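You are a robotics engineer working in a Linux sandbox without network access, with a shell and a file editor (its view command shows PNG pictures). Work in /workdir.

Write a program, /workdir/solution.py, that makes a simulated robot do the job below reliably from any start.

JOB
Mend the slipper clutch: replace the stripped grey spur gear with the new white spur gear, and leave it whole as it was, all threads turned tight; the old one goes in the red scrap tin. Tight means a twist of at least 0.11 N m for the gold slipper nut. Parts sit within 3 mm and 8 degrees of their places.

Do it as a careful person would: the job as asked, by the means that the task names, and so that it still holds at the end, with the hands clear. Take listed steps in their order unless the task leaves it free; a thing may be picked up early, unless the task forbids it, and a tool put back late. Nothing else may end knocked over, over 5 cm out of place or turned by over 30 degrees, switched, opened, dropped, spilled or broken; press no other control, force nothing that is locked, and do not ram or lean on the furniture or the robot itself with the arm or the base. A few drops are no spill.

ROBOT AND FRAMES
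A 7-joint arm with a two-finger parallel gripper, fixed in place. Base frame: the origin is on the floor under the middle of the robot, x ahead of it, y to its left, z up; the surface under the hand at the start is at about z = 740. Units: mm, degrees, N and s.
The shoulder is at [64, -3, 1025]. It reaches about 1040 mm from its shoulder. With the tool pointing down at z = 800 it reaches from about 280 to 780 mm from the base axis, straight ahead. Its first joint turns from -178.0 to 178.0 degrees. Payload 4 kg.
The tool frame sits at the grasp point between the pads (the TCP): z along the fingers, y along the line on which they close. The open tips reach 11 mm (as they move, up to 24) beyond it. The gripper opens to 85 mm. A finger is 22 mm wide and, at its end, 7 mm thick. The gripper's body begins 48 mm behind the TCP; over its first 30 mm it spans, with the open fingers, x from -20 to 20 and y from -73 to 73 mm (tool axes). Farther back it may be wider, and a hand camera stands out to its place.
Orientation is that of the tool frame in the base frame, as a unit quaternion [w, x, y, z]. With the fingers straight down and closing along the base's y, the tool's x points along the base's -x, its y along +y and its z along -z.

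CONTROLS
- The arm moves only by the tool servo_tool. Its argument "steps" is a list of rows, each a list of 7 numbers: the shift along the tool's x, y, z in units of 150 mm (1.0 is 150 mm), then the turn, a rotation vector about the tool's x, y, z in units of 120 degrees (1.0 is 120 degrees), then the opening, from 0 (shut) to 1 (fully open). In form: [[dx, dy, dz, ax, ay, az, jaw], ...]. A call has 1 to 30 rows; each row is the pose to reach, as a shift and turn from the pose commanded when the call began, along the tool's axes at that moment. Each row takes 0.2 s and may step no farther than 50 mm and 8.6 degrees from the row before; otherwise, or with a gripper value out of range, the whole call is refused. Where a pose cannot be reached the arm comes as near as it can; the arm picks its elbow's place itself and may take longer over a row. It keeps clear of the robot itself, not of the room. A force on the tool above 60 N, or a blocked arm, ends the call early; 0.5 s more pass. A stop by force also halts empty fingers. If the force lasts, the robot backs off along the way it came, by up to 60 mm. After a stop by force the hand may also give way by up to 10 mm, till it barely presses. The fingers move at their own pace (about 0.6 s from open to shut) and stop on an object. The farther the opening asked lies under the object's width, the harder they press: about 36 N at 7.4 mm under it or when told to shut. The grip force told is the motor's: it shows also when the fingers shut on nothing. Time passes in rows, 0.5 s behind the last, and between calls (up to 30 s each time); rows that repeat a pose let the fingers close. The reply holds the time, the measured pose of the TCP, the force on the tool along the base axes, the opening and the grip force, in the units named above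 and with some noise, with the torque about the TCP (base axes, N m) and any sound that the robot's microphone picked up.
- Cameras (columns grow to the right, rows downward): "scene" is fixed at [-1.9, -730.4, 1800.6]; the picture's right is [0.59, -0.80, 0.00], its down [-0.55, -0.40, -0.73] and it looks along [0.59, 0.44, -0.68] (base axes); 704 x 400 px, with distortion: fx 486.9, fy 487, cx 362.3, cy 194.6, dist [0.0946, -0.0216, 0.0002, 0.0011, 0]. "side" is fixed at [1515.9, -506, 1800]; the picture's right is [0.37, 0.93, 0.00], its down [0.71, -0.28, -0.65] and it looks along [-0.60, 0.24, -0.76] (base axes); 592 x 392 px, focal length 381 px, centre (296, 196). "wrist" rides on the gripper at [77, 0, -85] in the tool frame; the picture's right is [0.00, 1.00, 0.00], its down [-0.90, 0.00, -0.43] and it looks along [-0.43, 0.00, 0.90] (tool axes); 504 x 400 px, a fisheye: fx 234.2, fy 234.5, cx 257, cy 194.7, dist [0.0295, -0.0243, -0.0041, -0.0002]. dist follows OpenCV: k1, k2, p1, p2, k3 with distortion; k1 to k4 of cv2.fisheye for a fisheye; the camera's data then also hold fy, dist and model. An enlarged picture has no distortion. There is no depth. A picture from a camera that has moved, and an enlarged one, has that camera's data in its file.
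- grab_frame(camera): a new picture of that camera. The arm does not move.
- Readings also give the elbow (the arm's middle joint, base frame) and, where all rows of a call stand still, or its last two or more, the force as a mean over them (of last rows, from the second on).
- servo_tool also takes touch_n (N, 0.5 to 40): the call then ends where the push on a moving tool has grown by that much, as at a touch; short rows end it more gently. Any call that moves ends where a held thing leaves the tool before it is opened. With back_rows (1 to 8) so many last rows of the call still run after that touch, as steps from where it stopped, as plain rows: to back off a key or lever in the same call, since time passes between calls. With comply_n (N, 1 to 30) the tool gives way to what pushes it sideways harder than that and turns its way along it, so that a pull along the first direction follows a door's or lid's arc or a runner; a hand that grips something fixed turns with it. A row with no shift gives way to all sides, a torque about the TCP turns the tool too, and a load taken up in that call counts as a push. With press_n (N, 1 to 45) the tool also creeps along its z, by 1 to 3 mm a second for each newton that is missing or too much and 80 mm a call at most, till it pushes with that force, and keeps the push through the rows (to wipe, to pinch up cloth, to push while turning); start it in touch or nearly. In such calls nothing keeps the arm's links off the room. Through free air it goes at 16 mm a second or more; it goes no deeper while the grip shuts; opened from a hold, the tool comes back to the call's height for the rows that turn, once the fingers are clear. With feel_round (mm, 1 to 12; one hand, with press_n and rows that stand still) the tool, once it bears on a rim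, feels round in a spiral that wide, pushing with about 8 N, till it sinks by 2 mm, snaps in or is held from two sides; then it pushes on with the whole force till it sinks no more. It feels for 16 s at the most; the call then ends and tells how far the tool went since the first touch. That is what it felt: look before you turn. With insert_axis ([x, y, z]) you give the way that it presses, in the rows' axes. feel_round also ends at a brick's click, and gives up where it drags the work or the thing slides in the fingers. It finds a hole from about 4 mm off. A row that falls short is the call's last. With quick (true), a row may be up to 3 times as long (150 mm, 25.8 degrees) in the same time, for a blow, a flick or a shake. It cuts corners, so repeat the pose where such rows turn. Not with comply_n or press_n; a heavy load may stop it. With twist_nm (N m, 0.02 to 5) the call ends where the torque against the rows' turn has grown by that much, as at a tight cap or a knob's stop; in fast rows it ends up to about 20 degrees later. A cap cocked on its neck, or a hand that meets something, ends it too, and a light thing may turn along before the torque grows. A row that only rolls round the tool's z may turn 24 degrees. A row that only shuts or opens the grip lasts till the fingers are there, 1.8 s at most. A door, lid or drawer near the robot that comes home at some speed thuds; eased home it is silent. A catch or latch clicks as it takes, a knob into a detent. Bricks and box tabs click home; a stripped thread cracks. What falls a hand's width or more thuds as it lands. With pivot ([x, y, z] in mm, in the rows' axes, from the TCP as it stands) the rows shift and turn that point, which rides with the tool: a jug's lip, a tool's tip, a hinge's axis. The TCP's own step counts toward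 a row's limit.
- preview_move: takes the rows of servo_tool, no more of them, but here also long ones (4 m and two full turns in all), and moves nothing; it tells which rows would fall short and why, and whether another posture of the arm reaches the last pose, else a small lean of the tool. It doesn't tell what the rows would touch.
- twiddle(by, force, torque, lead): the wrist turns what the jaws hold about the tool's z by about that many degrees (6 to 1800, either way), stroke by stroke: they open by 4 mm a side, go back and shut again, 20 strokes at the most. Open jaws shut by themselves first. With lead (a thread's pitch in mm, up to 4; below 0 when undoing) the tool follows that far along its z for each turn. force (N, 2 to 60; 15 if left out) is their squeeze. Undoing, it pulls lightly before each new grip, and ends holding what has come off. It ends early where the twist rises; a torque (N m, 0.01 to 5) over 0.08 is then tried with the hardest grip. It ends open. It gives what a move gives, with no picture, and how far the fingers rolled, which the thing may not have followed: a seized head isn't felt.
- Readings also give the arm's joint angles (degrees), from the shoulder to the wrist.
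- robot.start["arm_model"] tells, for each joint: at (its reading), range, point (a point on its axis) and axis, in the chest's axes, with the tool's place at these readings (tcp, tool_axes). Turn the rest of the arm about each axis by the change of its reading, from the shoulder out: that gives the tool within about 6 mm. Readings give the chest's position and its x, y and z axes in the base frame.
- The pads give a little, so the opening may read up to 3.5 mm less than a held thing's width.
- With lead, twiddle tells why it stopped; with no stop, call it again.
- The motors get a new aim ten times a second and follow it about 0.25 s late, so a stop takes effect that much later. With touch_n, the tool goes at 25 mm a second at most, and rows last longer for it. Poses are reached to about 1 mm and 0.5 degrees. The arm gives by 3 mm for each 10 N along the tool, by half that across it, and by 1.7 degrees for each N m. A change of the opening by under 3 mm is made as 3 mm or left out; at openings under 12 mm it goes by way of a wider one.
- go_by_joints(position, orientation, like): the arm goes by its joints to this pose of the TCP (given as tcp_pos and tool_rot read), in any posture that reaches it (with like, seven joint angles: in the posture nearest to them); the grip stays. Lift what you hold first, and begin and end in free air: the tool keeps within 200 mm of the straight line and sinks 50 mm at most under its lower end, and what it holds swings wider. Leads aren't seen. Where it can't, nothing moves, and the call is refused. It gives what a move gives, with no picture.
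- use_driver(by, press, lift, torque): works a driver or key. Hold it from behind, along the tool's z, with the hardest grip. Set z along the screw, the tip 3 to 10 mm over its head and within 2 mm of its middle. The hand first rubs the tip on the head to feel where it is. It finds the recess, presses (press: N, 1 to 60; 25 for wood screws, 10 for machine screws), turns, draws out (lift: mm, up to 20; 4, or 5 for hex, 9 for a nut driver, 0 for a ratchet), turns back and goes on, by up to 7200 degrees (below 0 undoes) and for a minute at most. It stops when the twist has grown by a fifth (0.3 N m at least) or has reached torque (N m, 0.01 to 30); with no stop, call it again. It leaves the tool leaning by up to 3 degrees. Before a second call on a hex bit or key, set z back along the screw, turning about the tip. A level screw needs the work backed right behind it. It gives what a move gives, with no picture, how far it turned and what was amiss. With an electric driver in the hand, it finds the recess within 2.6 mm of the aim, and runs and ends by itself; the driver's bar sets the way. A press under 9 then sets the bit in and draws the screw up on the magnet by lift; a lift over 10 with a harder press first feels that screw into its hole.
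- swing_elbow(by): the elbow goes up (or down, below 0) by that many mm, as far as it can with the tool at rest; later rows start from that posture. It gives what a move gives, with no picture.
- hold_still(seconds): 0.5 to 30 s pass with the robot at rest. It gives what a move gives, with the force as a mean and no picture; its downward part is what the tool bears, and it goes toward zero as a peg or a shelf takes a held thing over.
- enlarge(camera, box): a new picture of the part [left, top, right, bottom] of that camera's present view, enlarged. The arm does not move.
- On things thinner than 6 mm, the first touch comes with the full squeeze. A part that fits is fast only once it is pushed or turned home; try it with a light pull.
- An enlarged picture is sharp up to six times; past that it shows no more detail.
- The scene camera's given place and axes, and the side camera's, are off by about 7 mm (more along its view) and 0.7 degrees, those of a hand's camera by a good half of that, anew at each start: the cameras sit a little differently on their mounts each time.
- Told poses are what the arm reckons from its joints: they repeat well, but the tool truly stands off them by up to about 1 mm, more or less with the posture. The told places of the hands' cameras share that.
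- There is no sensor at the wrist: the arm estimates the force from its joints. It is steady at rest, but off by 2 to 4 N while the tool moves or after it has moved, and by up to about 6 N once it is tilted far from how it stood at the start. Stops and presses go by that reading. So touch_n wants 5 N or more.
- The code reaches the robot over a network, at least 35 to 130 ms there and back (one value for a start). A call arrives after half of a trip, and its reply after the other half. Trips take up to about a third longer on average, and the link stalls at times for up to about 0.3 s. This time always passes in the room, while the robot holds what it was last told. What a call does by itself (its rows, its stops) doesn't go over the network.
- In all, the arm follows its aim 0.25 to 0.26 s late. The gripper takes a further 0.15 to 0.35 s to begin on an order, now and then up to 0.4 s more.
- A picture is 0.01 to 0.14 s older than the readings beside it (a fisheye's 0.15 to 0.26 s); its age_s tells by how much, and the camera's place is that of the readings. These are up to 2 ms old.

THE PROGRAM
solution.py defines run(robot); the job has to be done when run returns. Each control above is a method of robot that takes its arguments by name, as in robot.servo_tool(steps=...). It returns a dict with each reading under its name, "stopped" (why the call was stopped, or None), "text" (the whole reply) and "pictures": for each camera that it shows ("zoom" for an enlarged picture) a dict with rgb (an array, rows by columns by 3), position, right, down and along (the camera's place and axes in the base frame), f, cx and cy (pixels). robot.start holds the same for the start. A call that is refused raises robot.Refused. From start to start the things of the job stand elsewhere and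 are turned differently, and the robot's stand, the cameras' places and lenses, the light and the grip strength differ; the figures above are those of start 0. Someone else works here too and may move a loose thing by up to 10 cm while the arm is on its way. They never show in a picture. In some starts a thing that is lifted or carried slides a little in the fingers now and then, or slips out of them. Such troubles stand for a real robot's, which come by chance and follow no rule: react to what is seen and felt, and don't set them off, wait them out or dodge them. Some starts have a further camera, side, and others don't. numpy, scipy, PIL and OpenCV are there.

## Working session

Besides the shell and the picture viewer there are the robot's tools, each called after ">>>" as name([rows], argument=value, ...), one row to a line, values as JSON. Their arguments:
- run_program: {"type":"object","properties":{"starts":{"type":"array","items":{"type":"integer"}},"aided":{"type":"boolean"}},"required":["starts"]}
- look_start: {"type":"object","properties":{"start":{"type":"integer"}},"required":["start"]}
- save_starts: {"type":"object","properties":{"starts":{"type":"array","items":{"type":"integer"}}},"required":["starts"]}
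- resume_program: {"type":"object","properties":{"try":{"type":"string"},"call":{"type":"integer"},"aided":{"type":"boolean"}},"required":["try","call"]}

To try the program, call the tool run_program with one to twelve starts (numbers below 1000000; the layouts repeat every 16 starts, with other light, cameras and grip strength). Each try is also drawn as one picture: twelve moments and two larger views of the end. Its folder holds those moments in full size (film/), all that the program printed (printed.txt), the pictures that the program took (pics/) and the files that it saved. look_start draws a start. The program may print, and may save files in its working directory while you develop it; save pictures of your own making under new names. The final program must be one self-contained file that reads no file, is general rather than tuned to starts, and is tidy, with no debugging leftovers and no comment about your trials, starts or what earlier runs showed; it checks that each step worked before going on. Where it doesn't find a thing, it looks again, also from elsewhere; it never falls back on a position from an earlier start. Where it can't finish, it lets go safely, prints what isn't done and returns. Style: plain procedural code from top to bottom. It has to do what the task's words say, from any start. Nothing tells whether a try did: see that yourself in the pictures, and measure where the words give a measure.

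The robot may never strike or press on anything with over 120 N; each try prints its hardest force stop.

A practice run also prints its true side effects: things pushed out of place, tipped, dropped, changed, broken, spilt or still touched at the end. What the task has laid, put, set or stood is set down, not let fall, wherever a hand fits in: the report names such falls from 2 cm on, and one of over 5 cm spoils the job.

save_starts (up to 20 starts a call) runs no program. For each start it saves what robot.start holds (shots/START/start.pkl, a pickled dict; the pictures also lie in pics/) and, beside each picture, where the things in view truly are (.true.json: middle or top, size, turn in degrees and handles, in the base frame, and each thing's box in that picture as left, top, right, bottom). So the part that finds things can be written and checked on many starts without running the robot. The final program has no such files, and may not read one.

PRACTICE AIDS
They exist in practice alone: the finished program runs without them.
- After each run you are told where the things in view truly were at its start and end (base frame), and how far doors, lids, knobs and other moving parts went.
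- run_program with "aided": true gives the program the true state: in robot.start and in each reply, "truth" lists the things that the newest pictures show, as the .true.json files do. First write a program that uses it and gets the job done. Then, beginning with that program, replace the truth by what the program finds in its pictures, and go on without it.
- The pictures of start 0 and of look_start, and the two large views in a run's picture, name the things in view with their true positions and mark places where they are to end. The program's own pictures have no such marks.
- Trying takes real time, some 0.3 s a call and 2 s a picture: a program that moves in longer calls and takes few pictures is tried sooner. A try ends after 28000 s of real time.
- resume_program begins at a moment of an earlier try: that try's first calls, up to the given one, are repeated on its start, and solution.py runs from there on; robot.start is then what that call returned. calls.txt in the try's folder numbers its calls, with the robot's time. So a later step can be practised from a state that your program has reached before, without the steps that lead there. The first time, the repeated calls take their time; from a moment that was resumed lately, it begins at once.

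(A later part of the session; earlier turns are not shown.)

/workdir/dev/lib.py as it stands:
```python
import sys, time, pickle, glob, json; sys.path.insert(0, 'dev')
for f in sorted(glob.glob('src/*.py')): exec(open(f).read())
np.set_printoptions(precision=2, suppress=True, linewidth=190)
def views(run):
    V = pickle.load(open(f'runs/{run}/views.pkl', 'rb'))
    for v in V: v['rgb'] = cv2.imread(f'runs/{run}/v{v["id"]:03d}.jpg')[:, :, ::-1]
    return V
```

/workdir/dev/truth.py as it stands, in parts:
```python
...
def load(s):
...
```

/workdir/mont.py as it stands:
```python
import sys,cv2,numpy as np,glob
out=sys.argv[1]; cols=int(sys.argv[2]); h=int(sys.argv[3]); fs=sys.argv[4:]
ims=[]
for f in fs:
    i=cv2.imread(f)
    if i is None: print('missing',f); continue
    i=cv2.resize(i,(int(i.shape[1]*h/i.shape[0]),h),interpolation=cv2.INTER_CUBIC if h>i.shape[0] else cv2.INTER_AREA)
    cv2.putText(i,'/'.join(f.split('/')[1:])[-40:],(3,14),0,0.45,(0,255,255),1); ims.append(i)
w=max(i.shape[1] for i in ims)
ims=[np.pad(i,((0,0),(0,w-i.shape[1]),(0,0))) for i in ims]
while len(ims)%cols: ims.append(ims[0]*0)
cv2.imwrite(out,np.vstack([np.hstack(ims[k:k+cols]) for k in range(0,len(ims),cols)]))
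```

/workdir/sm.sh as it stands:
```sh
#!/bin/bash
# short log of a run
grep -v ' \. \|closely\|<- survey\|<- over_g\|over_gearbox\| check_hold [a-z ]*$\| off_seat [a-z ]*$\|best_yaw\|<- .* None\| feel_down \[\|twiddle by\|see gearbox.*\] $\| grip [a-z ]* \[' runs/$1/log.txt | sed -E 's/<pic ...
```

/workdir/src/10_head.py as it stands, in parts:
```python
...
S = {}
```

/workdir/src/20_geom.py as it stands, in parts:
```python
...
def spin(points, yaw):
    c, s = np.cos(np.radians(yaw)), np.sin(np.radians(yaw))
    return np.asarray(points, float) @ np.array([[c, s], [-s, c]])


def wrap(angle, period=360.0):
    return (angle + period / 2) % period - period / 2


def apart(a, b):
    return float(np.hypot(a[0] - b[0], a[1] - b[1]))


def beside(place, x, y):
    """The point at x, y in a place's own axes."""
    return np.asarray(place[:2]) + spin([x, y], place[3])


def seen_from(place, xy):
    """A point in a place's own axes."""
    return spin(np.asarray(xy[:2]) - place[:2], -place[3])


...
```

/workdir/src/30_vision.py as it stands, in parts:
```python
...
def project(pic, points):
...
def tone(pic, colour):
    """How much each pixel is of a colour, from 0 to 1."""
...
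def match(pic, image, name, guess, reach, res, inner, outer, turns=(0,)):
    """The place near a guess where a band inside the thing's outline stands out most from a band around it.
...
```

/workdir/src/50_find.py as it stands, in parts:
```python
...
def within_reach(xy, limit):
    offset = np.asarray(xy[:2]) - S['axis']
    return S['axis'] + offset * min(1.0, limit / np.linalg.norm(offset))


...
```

View /workdir/m.png

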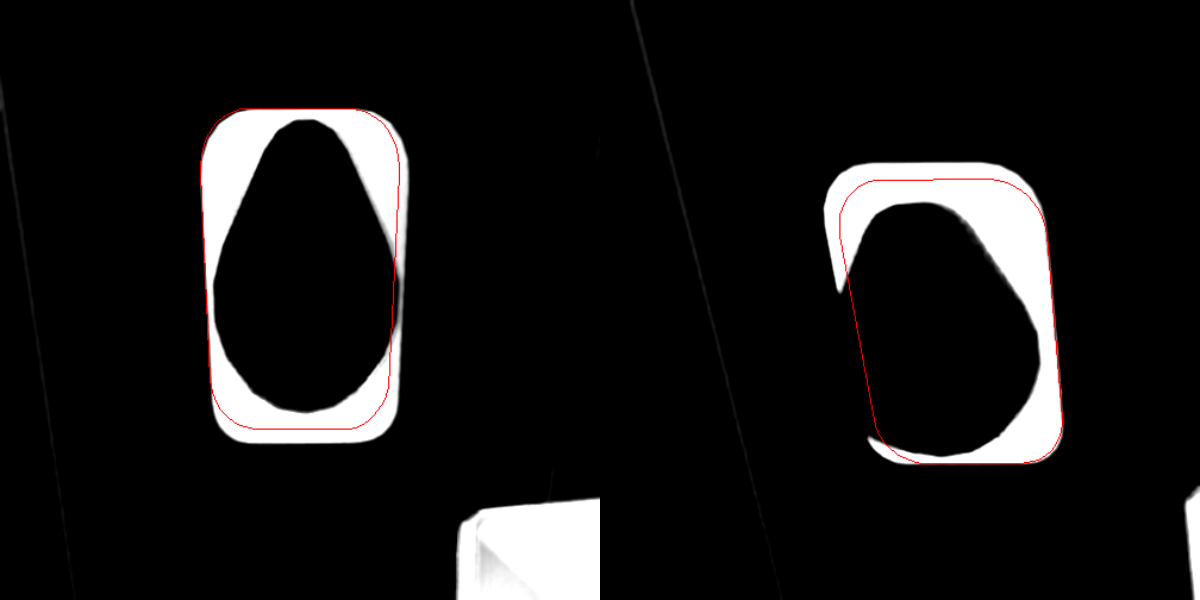

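```bash
cd /workdir; ./sm.sh 022_start115 230 | awk '$1>310 && $1<570' | cut -c1-230 | head -90
```

```text
 312.5 PIC 20 tcp [ 354.2 -558.1 817.4] yaw 179.5 {'nut': (354, -559, 755, 165, 0)}
 312.5 see nut p20 15 -> [ 353.77 -558.45 750. -180.27] 
 312.5 <- park True 
 312.5 take_off spring
 318.7 see gearbox p21 25 -> [ 433.23 -561.64 818. -89.8 ] 
 323.5 <- grip True held [ 0.94 0. -26.4 -0.21] 
 325.5 <- take_off True 
 325.5 park spring
 325.5 parking spring -> [ 353.85 -600.41 750. -180.2 ] 
 331.8 <- park False 
 339.9 PIC 22 tcp [ 433.1 -561.8 915. ] yaw -89.8 {'spring': (366, -602, 756, 78, 90)}
 339.9 see gearbox p22 25 -> [ 433.13 -561.7 818. -89.82] 
 339.9 survey spring [ 355.1 -599.8 831.5]
 344.1 see spring p25 15 -> None 
 344.1 see spring p26 15 -> [ 365.74 -601.95 750. -90.2 ] 
 344.1 fetch spring
 352.0 see spring p27 15 -> [ 365.88 -601.73 750. -90.2 ] 
 356.1 <- grip True held [ 0.22 0. -27. 89.69] 
 357.4 <- fetch True 
 357.4 park spring
 357.4 parking spring -> [ 353.85 -600.41 750. -180.2 ] 
 363.3 <- check_hold True held [ 0.22 0. -27. 89.69] 
 368.7 <- feel_down -1.40 
 373.2 PIC 28 tcp [ 353.2 -600.7 821.8] yaw 179.5 {'spring': (353, -601, 756, 89, 90)}
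 373.2 see spring p28 15 -> [ 353.12 -601.17 750. -90.51] 
 373.2 <- park True 
 373.2 take_off plate
 379.3 see gearbox p29 25 -> [ 433.04 -561.51 818. -89.79] 
 384.3 <- grip True held [ 0.21 0. -25.3 -0.11] 
 387.0 <- take_off True 
 387.0 park plate
 387.0 parking plate -> [ 295.97 -564.21 740. -180.2 ] 
 394.7 PIC 30 tcp [ 296.5 -564. 821. ] yaw 179.9 {'plate': (296, -564, 799, 180, 0)}
 394.7 see plate p30 8 -> [ 296.71 -563.93 795.7 179.77] 
 394.7 <- check_hold True held [ 0.21 0. -24.74 -0.11] 
 400.2 <- feel_down 0.06 
 404.9 PIC 31 tcp [ 296.3 -564.1 810. ] yaw 179.8 {'plate': (296, -565, 743, 180, 0)}
 404.9 see plate p31 15 -> [ 296.54 -564.57 740. -180.31] 
 404.9 <- park True 
 404.9 take_off old gear
 410.9 see gearbox p32 25 -> [ 433.28 -561.57 818. -89.8 ] 
 415.7 <- grip True held [ -0.04 0. -20.7 0.04] 
 418.7 <- take_off True 
 418.7 scrap old gear
 424.8 PIC 33 tcp [ 464.2 -460.7 905. ] yaw 44.6 {'old': (464, -461, 887, 45, 1)}
 424.8 see tin p33 40 -> [ 496.5 -427.27 750. -10.15] 
 424.8 see old gear p34 8 -> [ 464.45 -460.7 884.3 44.97] 
 424.8 <- check_hold True held [ -0.04 0. -20.98 0.41] 
 434.2 <- feel_down 10.92 
 437.7 in_tin old gear
 441.3 PIC 35 tcp [ 464.7 -459.3 904.9] yaw 44.6 {'old': (497, -428, 757, 45, 0)}
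 441.3 see tin p35 40 -> [ 496.24 -427.02 750. -10.13] 
 441.3 see old gear p36 22 -> [ 496.56 -427.43 754. -15.23] 
 441.3 <- in_tin True 
 441.3 <- scrap True 
 441.3 fetch new gear
 448.9 see new gear p37 15 -> [ 385.14 -349.51 758. -89.89] 
 454.2 <- grip True held [ -0.27 0. -20.9 -29.73] 
 455.6 <- fetch True 
 455.6 slide_on new gear
 461.0 PIC 38 tcp [ 432.9 -561.9 904.7] yaw -89.7 {'new': (433, -562, 887, -120, 3)}
 461.0 see gearbox p38 25 -> [ 433.27 -561.77 818. -89.91] 
 461.0 see new gear p39 8 -> [ 432.76 -561.64 883.8 -118.99] 
 461.0 <- check_hold True held [ -0.27 0. -20.91 -29.32] 
 467.5 <- feel_down 0.19 
 474.4 PIC 40 tcp [ 433. -562.2 915.4] yaw -89.6 {'new': (433, -562, 831, -91, 0)}
 474.4 see gearbox p40 25 -> [ 433.22 -561.62 818. -89.83] 
 474.4 see new gear p41 10 -> [ 433.46 -561.99 828. -90.79] 
 474.4 <- off_seat 0.44 
 474.4 <- slide_on True 
 474.4 fetch plate
 481.3 see plate p42 15 -> [ 296.58 -564.55 740. -180.31] 
 485.3 <- grip True held [ -0.18 0. -24.8 0.15] 
 486.9 <- fetch True 
 486.9 slide_on plate
 494.1 PIC 43 tcp [ 432.7 -561.3 904.9] yaw -89.8 {'plate': (432, -562, 883, -90, 0)}
 494.1 see gearbox p43 25 -> [ 433.33 -561.78 818. -89.82] 
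 494.1 see plate p44 8 -> [ 432.73 -561.76 880.1 -89.69] 
 494.1 <- check_hold True held [ -0.18 0. -25.66 0.15] 
 499.6 <- feel_down -0.36 
 504.3 PIC 45 tcp [ 432.8 -561.9 914.3] yaw -89.8 {'plate': (433, -562, 837, -90, 0)}
 504.3 see gearbox p45 25 -> [ 433.51 -561.51 818. -89.77] 
 504.3 see plate p46 10 -> [ 433.25 -561.61 834. -89.77] 
 504.3 <- off_seat 0.28 
 504.3 <- slide_on True 
 504.3 fetch spring
 510.4 see spring p47 15 -> [ 353.07 -601.74 750. -90.51] 
 514.5 <- grip True held [ -0.37 0. -27.1 59.94] 
 516.8 <- fetch True 
 516.8 slide_on spring
```

```bash
cd /workdir; awk '$1>322 && $1<341' runs/022_start115/log.txt | sed -E 's/ +/ /g' | cut -c1-330; echo; awk '$1>345 && $1<368' runs/022_start119/log.txt | sed -E 's/ +/ /g' | cut -c1-330; cat runs/022_start115/printed.txt | tail -5
```

```text
 322.3 . [ 433.3 -560.7 866.5] yaw -89.6 F [-0.2, -0.5, 0.7] gap 25.6 q7 -38.8 
 323.5 . [ 433.3 -560.7 866.4] yaw -89.6 F [-0.2, -0.5, 0.9] gap 10.8 q7 -38.8 
 323.5 <- grip True held [ 0.94 0. -26.4 -0.21] 
 325.5 . [ 433.3 -561.6 895.3] yaw -89.6 F [-1.4, -1.2, -2.4] gap 10.8 q7 -38.2 
 325.5 <- take_off True 
 325.5 park spring
 325.5 parking spring -> [ 353.85 -600.41 750. -180.2 ] 
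 327.4 . [ 433.1 -561. 904.3] yaw -89.6 F [1.6, -1.2, -0.6] gap 10.8 q7 -38.0 
 329.5 . [ 433.3 -561.5 903.8] yaw 179.8 F [-0.8, -2.1, -1.2] gap 10.8 q7 -109.2 
 330.8 . [ 354. -599.6 903.9] yaw 179.9 F [0.7, 0.8, 0.7] gap 10.8 q7 -100.8 
 331.8 . [ 355.1 -599.8 831.5] yaw 179.9 F [0.1, -0.7, -1.1] gap 0.0 q7 -98.4 stopped in row 2: the held thing left the tool; the commanded pose is now the measured one {'heard': 'thud', 'stopped in row 2': 'the held thing left the tool; the commanded pose is now the measured one'}
 331.8 <- park False 
 335.8 . [ 355.1 -600.2 915.7] yaw 179.9 F [-0.6, -2.1, -1.5] gap 0.0 q7 -101.9 
 335.8 off_seat spring
 335.8 over_gearbox 
 337.6 . [ 355.4 -599.8 914.6] yaw -89.5 F [1.4, 0.5, -0.6] gap 24.8 q7 -32.0 
 338.8 . [ 433. -561.9 914.8] yaw -89.9 F [-1.4, -0.3, -1.0] gap 24.8 q7 -38.9 
 339.9 . [ 433.1 -561.8 915. ] yaw -89.8 F [-0.9, -0.2, -0.4] gap 24.8 q7 -38.9 
 339.9 PIC 22 tcp [ 433.1 -561.8 915. ] yaw -89.8 {'spring': (366.0, -602.0, 756.0, 78.0, 90)}
 339.9 closely <pic 22> red mount [ 433.23 -561.64 818. -89.8 ] 25 5 3 <arr> -> [[ 433.13 -561.7 818. -89.82] 0.87] 
 339.9 see gearbox <pic 22> [ 433.23 -561.64 818. -89.8 ] 25 -> [ 433.13 -561.7 818. -89.82] 
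 339.9 <- over_gearbox True 
 339.9 PIC 23 tcp [ 433.1 -561.8 915. ] yaw -89.8 {}
 339.9 <- off_seat inf 
 339.9 survey spring [ 355.1 -599.8 831.5]

 345.4 . [451.8 206.7 904.6] yaw -47.4 F [-0.5, -2.2, -0.9] gap 26.4 q7 -36.2 
 346.5 . [451.2 205.9 830. ] yaw -47.5 F [-1.3, -1.3, 0.0] gap 26.4 q7 -30.9 
 347.6 . [451.2 205.9 830.3] yaw -47.4 F [-1.3, -1.3, -0.2] gap 26.4 q7 -30.9 
 347.6 check_hold plate
 347.6 PIC 27 tcp [451.2 205.9 830.3] yaw -47.4 {'plate': (451.0, 206.0, 808.0, -34.0, 0)}
 347.6 closely <pic 27> purple plate [451.24 205.86 804.7 -47.17] 8 14 3 -> [[450.9 205.77 804.7 -47.17] 0.86] 
 347.6 see plate <pic 27> [451.24 205.86 804.7 -47.17] 8 -> [450.9 205.77 804.7 -47.17] 
 347.6 <- check_hold True held [ 0.06 0. -25.36 0.22] 
 350.3 . [451.8 206.2 782.8] yaw -47.4 F [-1.0, -2.1, 1.5] gap 26.4 q7 -26.8 
 350.3 feel_down [451.84 206.57 775.36] 5
 352.2 . [452.5 206.1 781.8] yaw -47.4 F [-0.9, -2.2, 1.6] gap 26.4 q7 -26.8 stopped in row 6: the force on the tool changed by as much as was asked; the commanded pose now lies on the row's line, as far along as the tool got {'stopped in row 6': "the force on the tool changed by as much as was asked; the commanded pose now lies
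 352.2 <- feel_down 6.44 
 352.2 parking plate -> [ 533.64 232.88 750. -137.36] 
 355.6 . [451.2 206.8 904.5] yaw -47.4 F [-1.0, -2.3, -0.3] gap 26.4 q7 -37.1 
 357.3 . [451.5 206.3 904.5] yaw -125.5 F [-1.0, 0.0, -1.0] gap 0.0 q7 -102.2 stopped in row 5: the held thing left the tool; the commanded pose is now the measured one {'heard': 'thud', 'stopped in row 5': 'the held thing left the tool; the commanded pose is now the measured one'}
 357.3 <- park False 
 358.5 . [451.3 205.9 914.8] yaw -137.5 F [-1.5, -1.4, -0.9] gap 0.0 q7 -113.6 
 358.5 off_seat plate
 358.5 over_gearbox 
 360.2 . [451.5 206.4 914.9] yaw -44.7 F [-0.5, -1.9, -1.3] gap 40.3 q7 -61.6 
 362.4 . [668.7 14.6 915.5] yaw -45.0 F [-0.9, -1.0, -0.4] gap 40.3 q7 -36.7 
 363.5 . [668. 14.6 915.1] yaw -45.0 F [-1.5, -1.3, -0.3] gap 40.3 q7 -36.8 
 363.5 PIC 28 tcp [668. 14.6 915.1] yaw -45.0 {}
 363.5 closely <pic 28> red mount [668.17 14.59 818. -45.07] 25 5 3 <arr> -> [[667.91 14.68 818. -45.08] 0.86] 
 363.5 see gearbox <pic 28> [668.17 14.59 818. -45.07] 25 -> [667.91 14.68 818. -45.08] 
 363.5 <- over_gearbox True 
 363.5 PIC 29 tcp [668. 14.6 915.1] yaw -45.0 {}
 363.5 closely <pic 29> purple plate [667.91 14.68 834. -45.08] 10 14 3 -> [[659.91 22.68 834. -45.08] 0.00] 
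 363.5 see plate <pic 29> [667.91 14.68 834. -45.08] 10 -> None 
 363.5 <- off_seat inf 
 363.5 survey plate [451.5 206.3 904.5]
 365.2 . [ 667.1 14.9 1000.4] yaw -45.1 F [-1.0, -1.1, -1.1] gap 40.3 q7 -38.7 
 367.4 . [ 451.6 206.7 1000.7] yaw -47.4 F [-0.8, -1.3, -1.0] gap 40.3 q7 -67.9 
Not done: the spring cannot be picked up. Left to do: spring (slide_on), nut (screw_on), cover (snap_on)
sim 656.3 real 402 pics 156
```

```bash
cd /workdir; ./sm.sh 022_start119 250 | awk '$1<80 || $1>360' | cut -c1-250 | head -100
```

```text
 0.0 find_board 
 8.0 PIC 0 tcp [ 580.6 85.7 1000.8] yaw -45.8 {'new': (484, 131, 761, -45, 0), 'cover': (673, 10, 843, -45, 0), 'box': (668, 15, 804, -45, 0), 'tin': (623, 156, 759, 139, 0)}
 8.0 survey gearbox None
 10.4 see gearbox p2 15 -> [668.75 10.02 818. -45.1 ] 
 10.4 calibrate 
 10.4 survey new gear None
 12.8 see new gear p4 15 -> [486.68 124.59 758. -45.45] 
 37.6 survey gearbox None
 40.4 see gearbox p12 15 -> None 
 43.4 see gearbox p14 15 -> None 
 43.4 see gearbox p15 15 -> [667.34 14.47 818. -45.15] 
 43.4 survey tin None
 46.8 see tin p17 15 -> [622.1 155.58 750. -41.07] 
 46.8 take_off cover
 52.8 see gearbox p18 25 -> [668.15 14.22 818. -44.7 ] 
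 57.5 <- grip True held [ -0.48 0. -49.4 0.33] 
 60.7 <- take_off True 
 60.7 park cover
 60.7 parking cover -> [553.48 96.18 750. -47.36] 
 65.5 PIC 19 tcp [553.6 95.7 854.6] yaw -47.4 {'cover': (558, 92, 830, -47, 0)}
 65.5 see cover p19 8 -> [553.15 96.48 805.2 -47.45] 
 65.5 <- check_hold True held [ -0.48 0. -48.94 -0.06] 
 71.3 <- feel_down 0.46 
 75.9 PIC 20 tcp [554. 96. 843.9] yaw -47.4 {'cover': (558, 91, 775, -47, 0)}
 75.9 see cover p20 15 -> [553.21 96.11 750. -47.15] 
 75.9 <- park True 
 75.9 take_off nut
 79.8 PIC 21 tcp [668.1 14.6 915. ] yaw -44.5 {'plate': (668, 15, 837, -45, 0), 'spring': (668, 15, 846, -45, 0), 'nut': (668, 15, 857, -45, 0), 'old': (668, 15, 831, -45, 0)}
 79.8 see gearbox p21 25 -> [667.94 14.53 818. -45.02] 
 363.5 see gearbox p28 25 -> [667.91 14.68 818. -45.08] 
 363.5 see plate p29 10 -> None 
 363.5 survey plate [451.5 206.3 904.5]
 368.5 PIC 30 tcp [ 451.7 206.4 1000.2] yaw -47.3 {'plate': (413, 223, 753, -162, 180)}
 368.5 see plate p31 15 -> [412.77 223.34 750. -47.36] 
 368.5 fetch plate
 373.0 see plate p32 15 -> [412.59 223.21 750. -47.36] 
 376.9 <- grip True held [ -0.26 0. -24.9 0.03] 
 378.3 <- fetch True 
 378.3 park plate
 378.3 parking plate -> [ 533.64 232.88 750. -137.36] 
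 387.8 PIC 33 tcp [533.1 231.8 829.3] yaw -137.5 {'plate': (532, 232, 808, 108, 180)}
 387.8 see plate p33 8 -> [ 532.57 231.6 804.4 -137.52] 
 387.8 <- check_hold True held [ -0.26 0. -26.03 0.03] 
 394.0 <- feel_down -1.63 
 398.9 PIC 34 tcp [533.3 232.8 821. ] yaw -137.5 {'plate': (533, 233, 749, 107, 154)}
 398.9 see plate p34 15 -> [ 531.41 231.83 750. -137.34] 
 398.9 <- park True 
 398.9 take_off old gear
 405.9 see gearbox p35 25 -> [667.99 14.65 818. -45.06] 
 410.9 <- grip True held [ -0.54 0. -21. -0.03] 
 413.8 <- take_off True 
 413.8 scrap old gear
 419.2 PIC 36 tcp [651.6 189.7 904.7] yaw -131.0 {'old': (651, 190, 887, -131, 1)}
 419.2 see tin p36 40 -> [622.54 155.87 750. -41.13] 
 419.2 see old gear p37 8 -> [ 651.53 189.99 883.7 -130.96] 
 419.2 <- check_hold True held [ -0.54 0. -21.5 0.01] 
 428.7 <- feel_down 10.40 
 432.0 in_tin old gear
 435.6 PIC 38 tcp [652.1 190.2 904.5] yaw -131.0 {'old': (622, 155, 757, -131, 0)}
 435.6 see tin p38 40 -> [622.51 155.81 750. -41.14] 
 435.6 see old gear p39 22 -> [621.85 155.12 754. -71.14] 
 435.6 <- in_tin True 
 435.6 <- scrap True 
 435.6 fetch new gear
 442.1 see new gear p40 15 -> [484.22 130.71 758. -45.19] 
 446.5 see new gear p41 15 -> [481.52 133.67 750. -45.22] 
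 450.9 <- grip True held [ -0.29 0. -24.1 2.42] 
 452.5 <- fetch True 
 452.5 slide_on new gear
 457.7 PIC 42 tcp [667.5 14.8 904.5] yaw -45.2 {'new': (670, 12, 892, -43, 2)}
 457.7 see gearbox p42 25 -> [668.27 14.65 818. -45.14] 
 457.7 PIC 43 tcp [667.5 14.8 904.5] yaw -45.2 {'new': (670, 12, 893, -43, 2)}
 457.7 see new gear p43 8 -> [665.47 16.6 880.4 -42.13] 
 457.7 <- check_hold True held [ -0.29 0. -20.82 3.05] 
 463.5 <- feel_down 25.58 
 463.5 feel_round 
 471.6 <- feel_round True 
 473.0 <- feel_down 13.38 
 473.0 feel_round 
 477.7 <- feel_round True 
 477.7 <- feel_down -5.32 
 482.5 PIC 44 tcp [668.2 14.8 914.6] yaw -45.3 {'new': (668, 15, 831, -45, 0)}
 482.5 see gearbox p44 25 -> [668.24 14.85 818. -45.09] 
 482.5 see new gear p45 10 -> [667.69 14.81 828. -45.41] 
 482.5 <- off_seat 0.54 
 482.5 <- slide_on True 
 482.5 fetch plate
 490.8 see plate p46 15 -> [ 531.51 231.78 750. -137.34] 
 495.9 <- grip False held [ -0.29 0. -20.82 3.05] 
 501.8 PIC 47 tcp [531.3 232.1 820.5] yaw -167.4 {'plate': (528, 238, 743, 114, 180)}
 501.8 see plate p47 15 -> [ 523.06 236.08 750. -137.34] 
 506.9 see plate p48 15 -> [ 522.62 236.18 750. -137.34] 
 513.2 <- grip False held [ -0.29 0. -20.82 3.05] 
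 520.9 see plate p49 15 -> [ 533.55 238.73 750. -137.34] 
 528.5 see plate p50 15 -> [ 523.3 239.2 750. -137.34] 
 535.5 see plate p51 15 -> [ 533.79 238.82 750. -137.34] 
 535.5 leave 
```

```bash
cd /workdir; awk '$1>395' runs/022_start120/log.txt | grep -v closely | sed -E 's/ +/ /g; s/\{.stopped in.*//; s/; the commanded.*//' | cut -c1-220 | head -90
```

```text
 395.8 . [633.4 114.1 806.1] yaw -2.2 F [0.2, 1.2, -0.2] gap 49.1 q7 -40.7 
 395.8 in_tin old gear
 395.8 best_yaw tin [ 633.05 114.13 750. -127.48] 776 50 [-37.48 142.52 -57.48 -17.48 162.52 122.52 -72.48 -2.48 177.52 107.52] -> -2.48 
 397.2 . [632.9 113.8 904.6] yaw -2.5 F [-0.7, 1.3, -0.6] gap 49.1 q7 -37.1 
 398.3 . [588. 115.8 905.2] yaw -2.6 F [0.1, 0.7, 0.3] gap 49.1 q7 -41.9 
 399.4 . [587.8 115.8 905. ] yaw -2.5 F [0.3, 0.4, 0.5] gap 49.1 q7 -41.7 
 399.4 PIC 29 tcp [587.8 115.8 905. ] yaw -2.5 {'old': (634.0, 114.0, 757.0, -3.0, 0)}
 399.4 see tin <pic 29> [ 633.05 114.13 750. -127.48] 40 -> [ 632.83 114.47 750. -127.5 ] 
 399.4 PIC 30 tcp [587.8 115.8 905. ] yaw -2.5 {}
 399.4 see old gear <pic 30> [ 632.83 114.47 754. -127.5 ] 22 -> [ 633.52 114.8 754. -123.18] 
 399.4 <- in_tin True 
 399.4 <- scrap True 
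 399.4 fetch new gear
 399.4 best_yaw new gear [519.51 95.69 758. -44.96] 779.00 58.60 <arr> -> -15.34 
 401.6 . [519.6 95.3 904.8] yaw -15.3 F [-0.2, 1.1, 0.1] gap 58.3 q7 -54.6 
 403.0 . [518.7 95.8 823.6] yaw -15.3 F [0.0, 1.3, 0.4] gap 58.3 q7 -60.2 
 404.1 . [518.9 95.6 823.9] yaw -15.3 F [-0.1, 1.4, 0.2] gap 58.3 q7 -60.2 
 404.1 PIC 31 tcp [518.9 95.6 823.9] yaw -15.3 {}
 404.1 see new gear <pic 31> [519.51 95.69 758. -44.96] 15 -> [519.71 95.68 758. -44.92] 
 404.1 grip new gear [519.71 95.68 758. -44.92]
 405.1 . [519.7 96.2 806.9] yaw -15.3 F [-0.7, 1.4, 0.1] gap 58.3 q7 -61.1 
 407.0 . [519.6 95.8 779.1] yaw -15.2 F [-0.1, 0.6, 0.4] gap 58.3 q7 -62.7 
 409.1 . [519.5 95.6 779.3] yaw -15.2 F [-0.3, 0.7, 0.2] gap 44.0 q7 -62.7 
 409.1 <- grip True held [ 0.18 0. -21.3 -29.75] 
 410.8 . [520. 95.5 795.4] yaw -15.2 F [0.3, -0.3, 0.0] gap 43.5 q7 -61.4 
 410.8 <- fetch True 
 410.8 slide_on new gear
 410.8 over_gearbox 905.00
 412.3 . [519.4 95.6 905.8] yaw -15.2 F [-0.7, 1.1, -0.6] gap 43.5 q7 -55.0 
 413.4 . [519.6 95.1 905.4] yaw -45.0 F [-2.3, 1.1, -0.4] gap 43.5 q7 -71.4 
 415.2 . [703. -20.2 904.6] yaw -44.9 F [-0.2, 1.4, -0.6] gap 43.2 q7 -52.3 
 416.5 . [702.8 -20.2 905. ] yaw -44.9 F [-0.6, 1.2, -0.6] gap 43.2 q7 -52.3 
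 416.5 PIC 32 tcp [702.8 -20.2 905. ] yaw -44.9 {'new': (703.0, -21.0, 900.0, -79.0, 1)}
 416.5 see gearbox <pic 32> [703.36 -20.38 818. -44.89] 25 -> [703.62 -20.55 818. -44.79] 
 416.5 <- over_gearbox True 
 416.5 check_hold new gear
 416.5 PIC 33 tcp [702.8 -20.2 905. ] yaw -44.9 {}
 416.5 see new gear <pic 33> [702.93 -20.33 883.7 -74.67] 8 -> [695.37 -13.24 883.7 -78.67] 
 416.5 <- check_hold True held [ 0.18 0. -8.96 -33.75] 
 418.5 . [703.4 -20.1 876.1] yaw -71.0 F [-0.2, 0.9, 0.8] gap 43.2 q7 -76.5 
 418.5 feel_down [703.56 -20.38 836.96] 8 step=2
 423.4 . [703.6 -20.5 843. ] yaw -70.9 F [-0.3, 1.4, 0.6] gap 43.2 q7 -76.6 stopped in row 21: the force on the tool changed by as much as was asked
 425.1 . [703.7 -20.5 843. ] yaw -70.9 F [0.2, 1.3, 0.9] gap 43.2 q7 -76.5 stopped in row 5: the force on the tool changed by as much as was asked
 425.1 <- feel_down 6.04 
 425.1 feel_round 
 431.2 . [702.9 -20.2 843.2] yaw -72.0 F [1.6, 1.3, 2.4] gap 43.2 q7 -77.9 stopped in row 2: it sank and bears again, or is held from two sides
 431.2 <- feel_round True 
 431.2 feel_down [702.9 -20.2 836.96] 8 step=2
 432.9 . [703. -20.2 843. ] yaw -71.6 F [0.2, 1.3, 1.6] gap 43.2 q7 -77.1 stopped in row 5: the force on the tool changed by as much as was asked
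 432.9 <- feel_down 6.04 
 432.9 feel_round 
 450.1 . [703.4 -19.8 843. ] yaw -70.6 F [-0.7, -0.5, 9.2] gap 43.2 q7 -75.5 {'the tool went since the first touch': [0.4, 0.4, 0.0]}
 450.1 <- feel_round False 
 450.1 feel_down [703.4 -19.8 836.96] 8 step=2
 451.9 . [703.3 -19.8 843.1] yaw -71.0 F [-0.1, -0.7, 1.0] gap 43.2 q7 -75.6 stopped in row 5: the force on the tool changed by as much as was asked
 451.9 <- feel_down 6.14 
 451.9 feel_round 
 469.1 . [703.9 -19.8 842.7] yaw -69.6 F [-1.9, 0.5, 10.2] gap 43.2 q7 -73.7 {'the tool went since the first touch': [0.7, 0.2, -0.1]}
 469.1 <- feel_round False 
 469.1 <- slide_on False 
 472.9 . [702.7 -20.8 909.1] yaw -71.1 F [-0.6, 1.9, -0.4] gap 43.2 q7 -73.7 
 472.9 park new gear
 472.9 leave 
 472.9 park new gear
 477.9 . [702.7 -21. 933.5] yaw -71.0 F [-0.6, 2.2, 0.0] gap 43.2 q7 -73.3 
 477.9 <- leave None 
```

```bash
cd /workdir; awk '$1>505 && $1<575' runs/022_start122/log.txt | grep -v closely | sed -E 's/ +/ /g; s/\{.stopped in.*//; s/; the commanded.*//' | cut -c1-260 | head -90
```

```text
 505.3 . [739.6 -56.8 894.6] yaw -44.9 F [-1.9, -0.3, -1.0] gap 19.6 q7 -47.0 
 505.3 off_seat spring
 505.3 over_gearbox 
 506.1 . [738.4 -55.8 915. ] yaw -44.8 F [-0.8, 0.3, -2.2] gap 19.6 q7 -46.5 
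 507.2 . [738.4 -55.8 915.1] yaw -44.9 F [-1.0, -0.2, -1.8] gap 19.6 q7 -46.5 
 507.2 PIC 43 tcp [738.4 -55.8 915.1] yaw -44.9 {'spring': (740.0, -56.0, 846.0, -45.0, 0)}
 507.2 see gearbox <pic 43> [738.74 -56.14 818. -44.8 ] 25 -> [738.67 -56.1 818. -44.86] 
 507.2 <- over_gearbox True 
 507.2 PIC 44 tcp [738.4 -55.8 915.1] yaw -44.9 {}
 507.2 <- off_seat 0.46 
 507.2 <- slide_on True 
 507.2 fetch nut
 507.2 best_yaw nut [ 678.79 -109.93 750. -135.53] 775.50 30.50 <arr> -> -135.53 
 509.8 . [738.7 -55.9 915.8] yaw -135.7 F [-1.7, 0.0, -1.0] gap 30.8 q7 -120.6 
 511.1 . [ 678.6 -109.9 916. ] yaw -135.4 F [-2.5, -0.4, -0.4] gap 30.8 q7 -109.0 
 512.0 . [ 678.6 -110.3 904.9] yaw -135.4 F [-1.7, -0.1, 1.4] gap 30.8 q7 -108.7 
 513.3 . [ 678.7 -109.9 821. ] yaw -135.4 F [-1.2, 0.3, 0.2] gap 30.8 q7 -106.4 
 514.4 . [ 678.4 -109.8 820.9] yaw -135.4 F [-0.9, 0.5, 0.3] gap 30.8 q7 -106.4 
 514.4 PIC 45 tcp [ 678.4 -109.8 820.9] yaw -135.4 {}
 514.4 see nut <pic 45> [ 678.79 -109.93 750. -135.53] 15 -> [ 678.99 -109.98 750. -135.53] 
 514.4 grip nut [ 678.99 -109.98 750. -135.53]
 515.4 . [ 679.2 -110.3 803.6] yaw -135.4 F [-1.4, -0.1, 1.1] gap 30.8 q7 -106.0 
 517.4 . [ 678.5 -110.8 775.2] yaw -135.4 F [-0.6, 0.7, 0.0] gap 30.8 q7 -105.3 
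 518.9 . [ 678.5 -110.7 775.2] yaw -135.4 F [-0.3, 0.7, -0.4] gap 16.7 q7 -105.3 
 518.9 <- grip True held [ -0.86 0. -25.2 -0.09] 
 520.3 . [ 678.9 -110.2 791.2] yaw -135.4 F [-1.1, 0.2, -1.8] gap 16.7 q7 -105.8 
 520.3 <- fetch True 
 520.3 screw_on nut
 520.3 over_gearbox 905.00
 521.7 . [ 678.6 -110. 905.6] yaw -135.4 F [0.2, 0.6, -1.1] gap 16.7 q7 -109.2 
 523.6 . [ 679.2 -110.7 904.9] yaw -45.0 F [-0.3, -0.3, -1.4] gap 16.7 q7 -47.9 
 525.0 . [738.7 -56.3 904.3] yaw -45.2 F [-2.2, 0.3, -1.3] gap 16.7 q7 -48.1 
 526.1 . [738.6 -56.3 904.3] yaw -45.2 F [-2.2, 0.3, -1.3] gap 16.7 q7 -48.1 
 526.1 PIC 46 tcp [738.6 -56.3 904.3] yaw -45.2 {'nut': (738.0, -56.0, 884.0, 131.0, 0)}
 526.1 see gearbox <pic 46> [738.67 -56.1 818. -44.86] 25 -> [738.71 -56.14 818. -44.84] 
 526.1 <- over_gearbox True 
 526.1 check_hold nut
 526.1 PIC 47 tcp [738.6 -56.3 904.3] yaw -45.2 {}
 526.1 see nut <pic 47> [738. -55.69 879.1 -45.27] 8 -> [737.82 -56.41 879.1 -45.27] 
 526.1 <- check_hold True held [ -0.86 0. -25.73 -0.09] 
 527.8 . [738.9 -57. 890.9] yaw -45.2 F [-1.3, 0.0, 0.2] gap 16.7 q7 -48.4 
 527.8 feel_down [739.32 -56.74 880.73] 5
 530.8 . [739.7 -56.9 881.5] yaw -44.6 F [-0.5, -0.3, 0.0] gap 16.7 q7 -48.1 stopped in row 12: the force on the tool changed by as much as was asked
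 530.8 <- feel_down 0.77 
 530.8 feel_round 
 548.0 . [739.3 -56.3 880.9] yaw -45.4 F [-4.1, -2.6, 9.7] gap 16.7 q7 -48.9 {'the tool went since the first touch': [-0.2, 0.4, -0.8]}
 548.0 <- feel_round False 
 548.0 <- screw_on False 
 550.3 . [735.7 -52.1 881.4] yaw -44.6 F [-0.2, -1.7, -13.1] gap 16.7 q7 -46.9 
 550.3 park nut
 550.3 parking nut -> [ 678.8 -110.05 750. -135.9 ] 
 553.7 . [736.4 -52.5 882.7] yaw -136.0 F [-2.7, 1.4, -12.6] gap 16.4 q7 -121.0 
 555.0 . [ 680. -107.9 908.6] yaw -135.7 F [-0.5, 1.0, -12.0] gap 16.4 q7 -109.4 
 556.6 . [ 679.7 -107.2 897.1] yaw -135.7 F [-1.0, 0.5, -15.3] gap 16.4 q7 -109.3 
 557.9 . [ 682.1 -105.8 864.7] yaw -135.3 F [-5.8, -0.4, -6.3] gap 16.0 q7 -107.7 stopped in row 2: the force on the tool passed its limit at 60 N (the readings are from after the stop)
 557.9 <- park False 
 557.9 off_seat nut
 557.9 over_gearbox 
 559.7 . [ 681.7 -106.1 910.1] yaw -136.2 F [-0.1, 0.9, -0.2] gap 30.8 q7 -110.2 {'stops so far': '1, the hardest at 60 N'}
 561.6 . [ 682. -106. 910.] yaw -44.6 F [-1.9, 0.7, -1.1] gap 30.8 q7 -47.7 {'stops so far': '1, the hardest at 60 N'}
 562.9 . [739.6 -55.8 914.9] yaw -44.7 F [-2.4, -0.9, 0.0] gap 30.8 q7 -47.4 {'stops so far': '1, the hardest at 60 N'}
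 564.1 . [739.3 -55.9 914.8] yaw -44.7 F [-2.8, -0.4, -0.4] gap 30.8 q7 -47.4 {'stops so far': '1, the hardest at 60 N'}
 564.1 PIC 48 tcp [739.3 -55.9 914.8] yaw -44.7 {'new': (680.0, -107.0, 831.0, -41.0, 0), 'box': (680.0, -107.0, 804.0, -41.0, 0), 'tin': (661.0, 112.0, 759.0, 73.0, 0)}
 564.1 see gearbox <pic 48> [738.71 -56.14 818. -44.84] 25 -> None 
 564.1 survey gearbox None
 567.2 . [736.9 -55.5 999. ] yaw -44.7 F [-0.4, 0.5, -0.5] gap 30.8 q7 -40.9 {'stops so far': '1, the hardest at 60 N'}
 569.4 . [ 670.5 21.3 1001.1] yaw -45.9 F [-2.2, 0.2, -1.3] gap 30.8 q7 -69.6 {'stops so far': '1, the hardest at 60 N'}
 570.5 . [ 670.5 21.2 1001.2] yaw -45.9 F [-2.2, 0.1, -1.2] gap 30.8 q7 -69.6 {'stops so far': '1, the hardest at 60 N'}
 570.5 PIC 49 tcp [ 670.5 21.2 1001.2] yaw -45.9 {'plate': (680.0, -107.0, 837.0, -41.0, 0), 'nut': (680.0, -107.0, 861.0, 30.0, 0)}
 570.5 PIC 50 tcp [ 670.5 21.2 1001.2] yaw -45.9 {'spring': (680.0, -107.0, 846.0, -41.0, 0)}
 570.5 see gearbox <pic 50> [ 681.05 -104.38 818. -43.53] 15 -> [ 679.45 -106.02 818. -41.09] 
 570.5 <- survey [ 679.45 -106.02 818. -41.09] 
 573.4 . [ 681. -106.3 931.1] yaw -41.2 F [-1.8, 1.5, -1.1] gap 30.8 q7 -55.1 {'stops so far': '1, the hardest at 60 N'}
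 574.3 . [ 679.6 -106.4 917.1] yaw -41.3 F [-1.5, 0.4, -0.5] gap 30.8 q7 -56.2 {'stops so far': '1, the hardest at 60 N'}
```

```bash
cd /workdir; python mont.py m.png 4 380 runs/022_start119/v0{27,30,31,32,34,46}.jpg runs/022_start115/v0{26,27}.jpg; python - <<'E'
import json
for t in json.load(open('/workdir/shots/0/pics/000_scene.true.json')) if True else []:
    print(t)
E
ls shots/0 shots/0/pics
```

```text
time_s
things
shots/0:
pics
start.pkl

shots/0/pics:
000_scene.json
000_scene.png
000_scene.true.json
000_side.json
000_side.png
000_side.true.json
000_wrist.json
000_wrist.png
000_wrist.true.json
```

View /workdir/m.png

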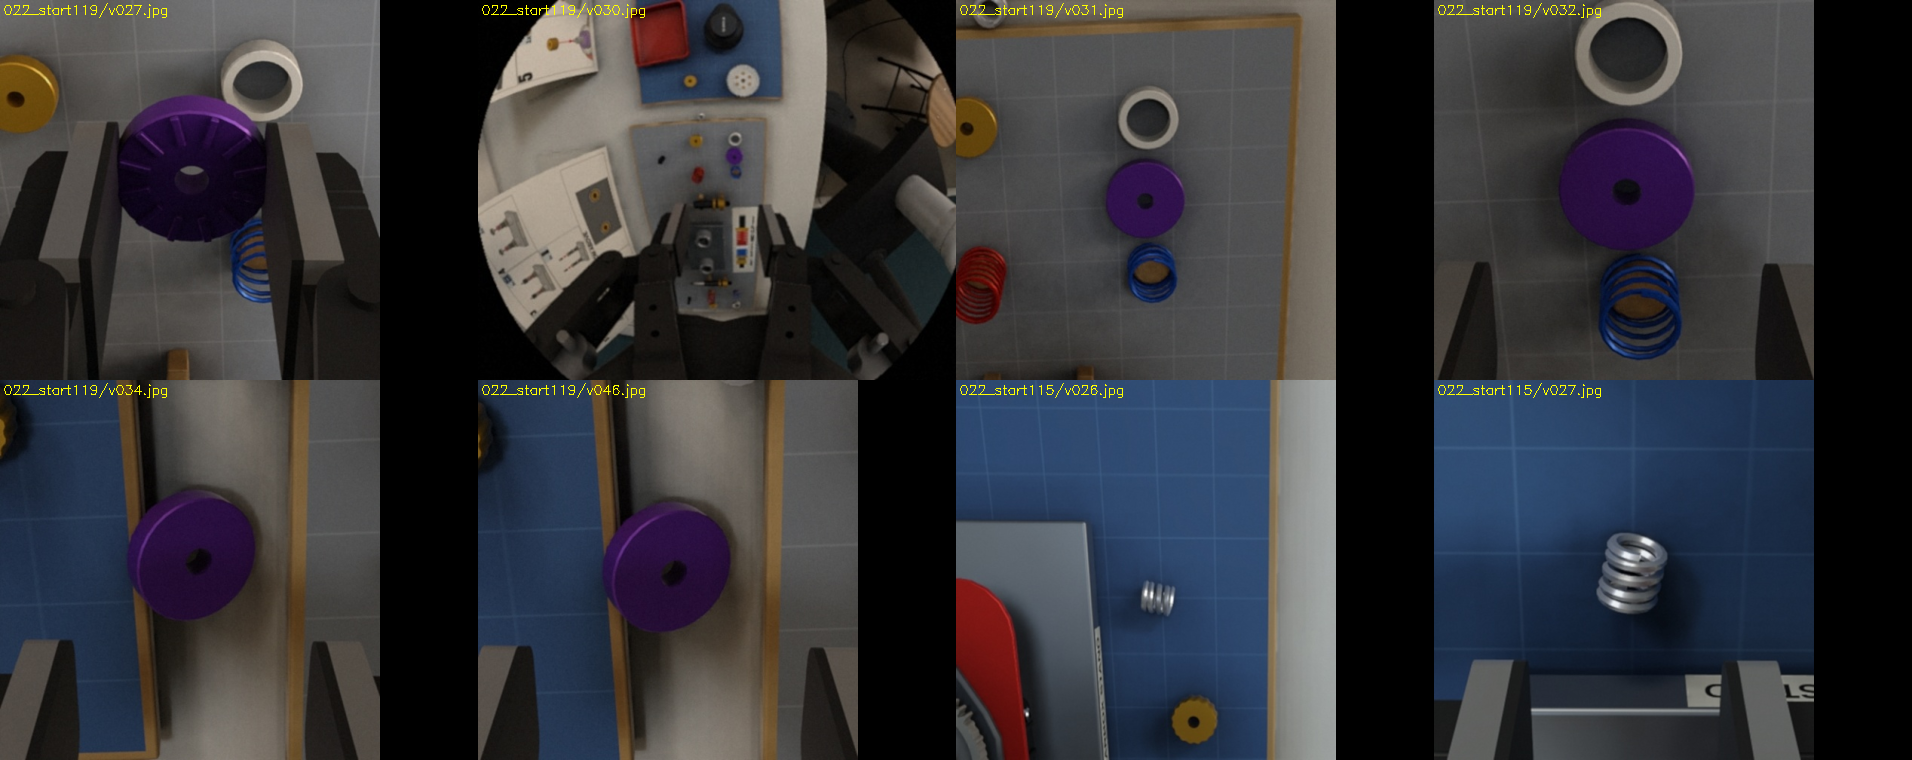

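```bash
cd /workdir; cat > dev/t_board.py <<'E'
exec(open('dev/lib.py').read())
out=[]
for r in sorted(glob.glob('runs/02[12]_*')):
    r=r[5:]
    try: V=views(r)
    except Exception: continue
    box=V[0]['truth'].get('box')
    if box is None: continue
    T=np.array([box[0],box[1],750,box[3]])
    w=[v for v in V[:16] if v.get('model')=='fisheye' and apart(v['tcp'],within_reach(beside(T,-110,0),610) if S.setdefault('axis',np.array([60.,0])) is not None else 0)<60]
    s=''
    for p in w[:1]+[v for v in w if v['mount'].any()][:1]:
        b,c=match(p,tone(p,'board'),'board',T+[8,5,0,1],120,2,25,25,np.arange(-10,11,1))
        s+=' | %s %.1f c%.2f'%(seen_from(T,b),wrap(b[3]-T[3]),c)
    print(r,s)
    if r.endswith(('119','115','113','118')):
        out.append(np.hstack([p['rgb'][:,:,::-1],np.dstack([(tone(p,'board')*255).astype(np.uint8)]*3)]))
cv2.imwrite('m.png',np.vstack([np.hstack(out[0:2]),np.hstack(out[2:4])]))
E
python dev/t_board.py
```

```text
021_start101  | [-127.      1.32] -1.2 c0.43
021_start106  | [1.56 2.28] -0.6 c0.49 | [3.95 1.46] -1.0 c0.47
022_start112  | [2.14 3.23] -1.0 c0.46 | [4.93 2.22] -0.8 c0.44
022_start113  | [-1.68  1.24] 0.1 c0.53
022_start114  | [13.42  7.77] 1.0 c0.43 | [5.94 2.43] -1.1 c0.48
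022_start115  | [4.31 5.41] -0.8 c0.47 | [4.64 5.23] -0.3 c0.49
022_start116  | [8.51 3.54] -1.2 c0.44 | [7.71 2.74] -1.0 c0.48
022_start117  | [5.42 5.25] -0.3 c0.42 | [-127.      5.93] -1.8 c0.45
022_start118  | [-127.      9.26] -2.4 c0.44 | [-127.      4.91] -2.2 c0.45
022_start119  | [13.46 -0.13] -1.2 c0.44 | [7.55 3.05] -1.3 c0.46
022_start120  | [5.25 3.43] -0.9 c0.46 | [4.86 3.9 ] -0.7 c0.48
022_start121  | [11.02  4.41] -0.6 c0.45 | [6.87 3.36] -0.6 c0.48
022_start122  | [9.57 7.12] 0.6 c0.40 | [5.72 3.19] -0.9 c0.45
022_start123  | [ 2.71 -3.15] 0.0 c0.48 | [ 7.   -5.21] 0.0 c0.45
```

View /workdir/m.png

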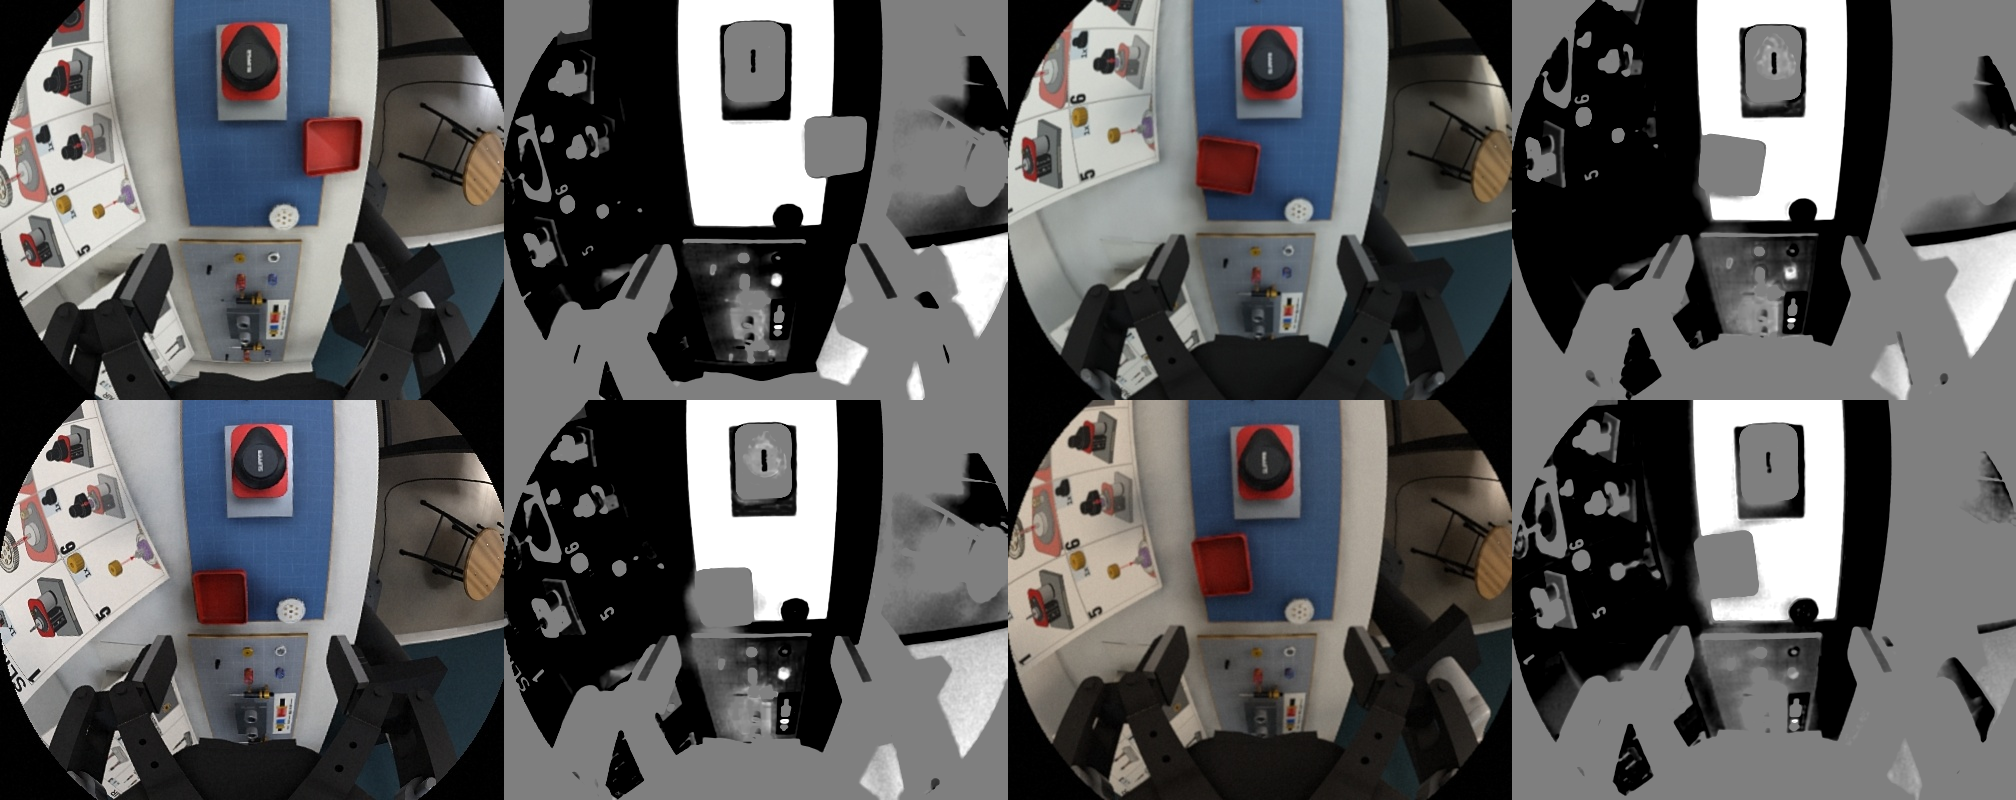

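```bash
cd /workdir; cat > dev/t_board.py <<'E'
exec(open('dev/lib.py').read())
S['axis']=np.array([60.,0])
for r in sorted(glob.glob('runs/02[12]_*')):
    r=r[5:]
    try: V=views(r)
    except Exception: continue
    box=V[0]['truth'].get('box')
    if box is None: continue
    T=np.array([box[0],box[1],750,box[3]])
    w=[v for v in V[:16] if v.get('model')=='fisheye' and v['mount'].any()]
    for p in w[:1]:
        im=tone(p,'board')
        def prof(xs,ys):
            x,y=np.meshgrid(xs,ys); P=spin(np.c_[x.ravel(),y.ravel()],T[3])+T[:2]
            uv=project(p,np.c_[P,np.full(len(P),750)]).astype(np.float32).reshape(*x.shape,2)
            return cv2.remap(im.astype(np.float32),uv[...,0],uv[...,1],cv2.INTER_LINEAR)
        ys=np.arange(-130,130,.5); s=''
        for x in (-220,-120,0,60):
            a=prof([x-3,x,x+3],ys).mean(1); k=np.nonzero(a>0.55)[0]; s+=' x%d:[%.1f %.1f]'%(x,ys[k[0]],ys[k[-1]])
        xs=np.arange(-260,-200,.5); a=np.percentile(prof(xs,np.arange(-95,95,2.)),75,axis=0); k=np.nonzero(a>0.6)[0]
        print(r,s,'end',xs[k[0]])
E
python dev/t_board.py
```

```text
Traceback (most recent call last):
  File "/workdir/dev/t_board.py", line 19, in <module>
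    a=prof([x-3,x,x+3],ys).mean(1); k=np.nonzero(a>0.55)[0]; s+=' x%d:[%.1f %.1f]'%(x,ys[k[0]],ys[k[-1]])
                                                                                         ~^^^
IndexError: index 0 is out of bounds for axis 0 with size 0
```

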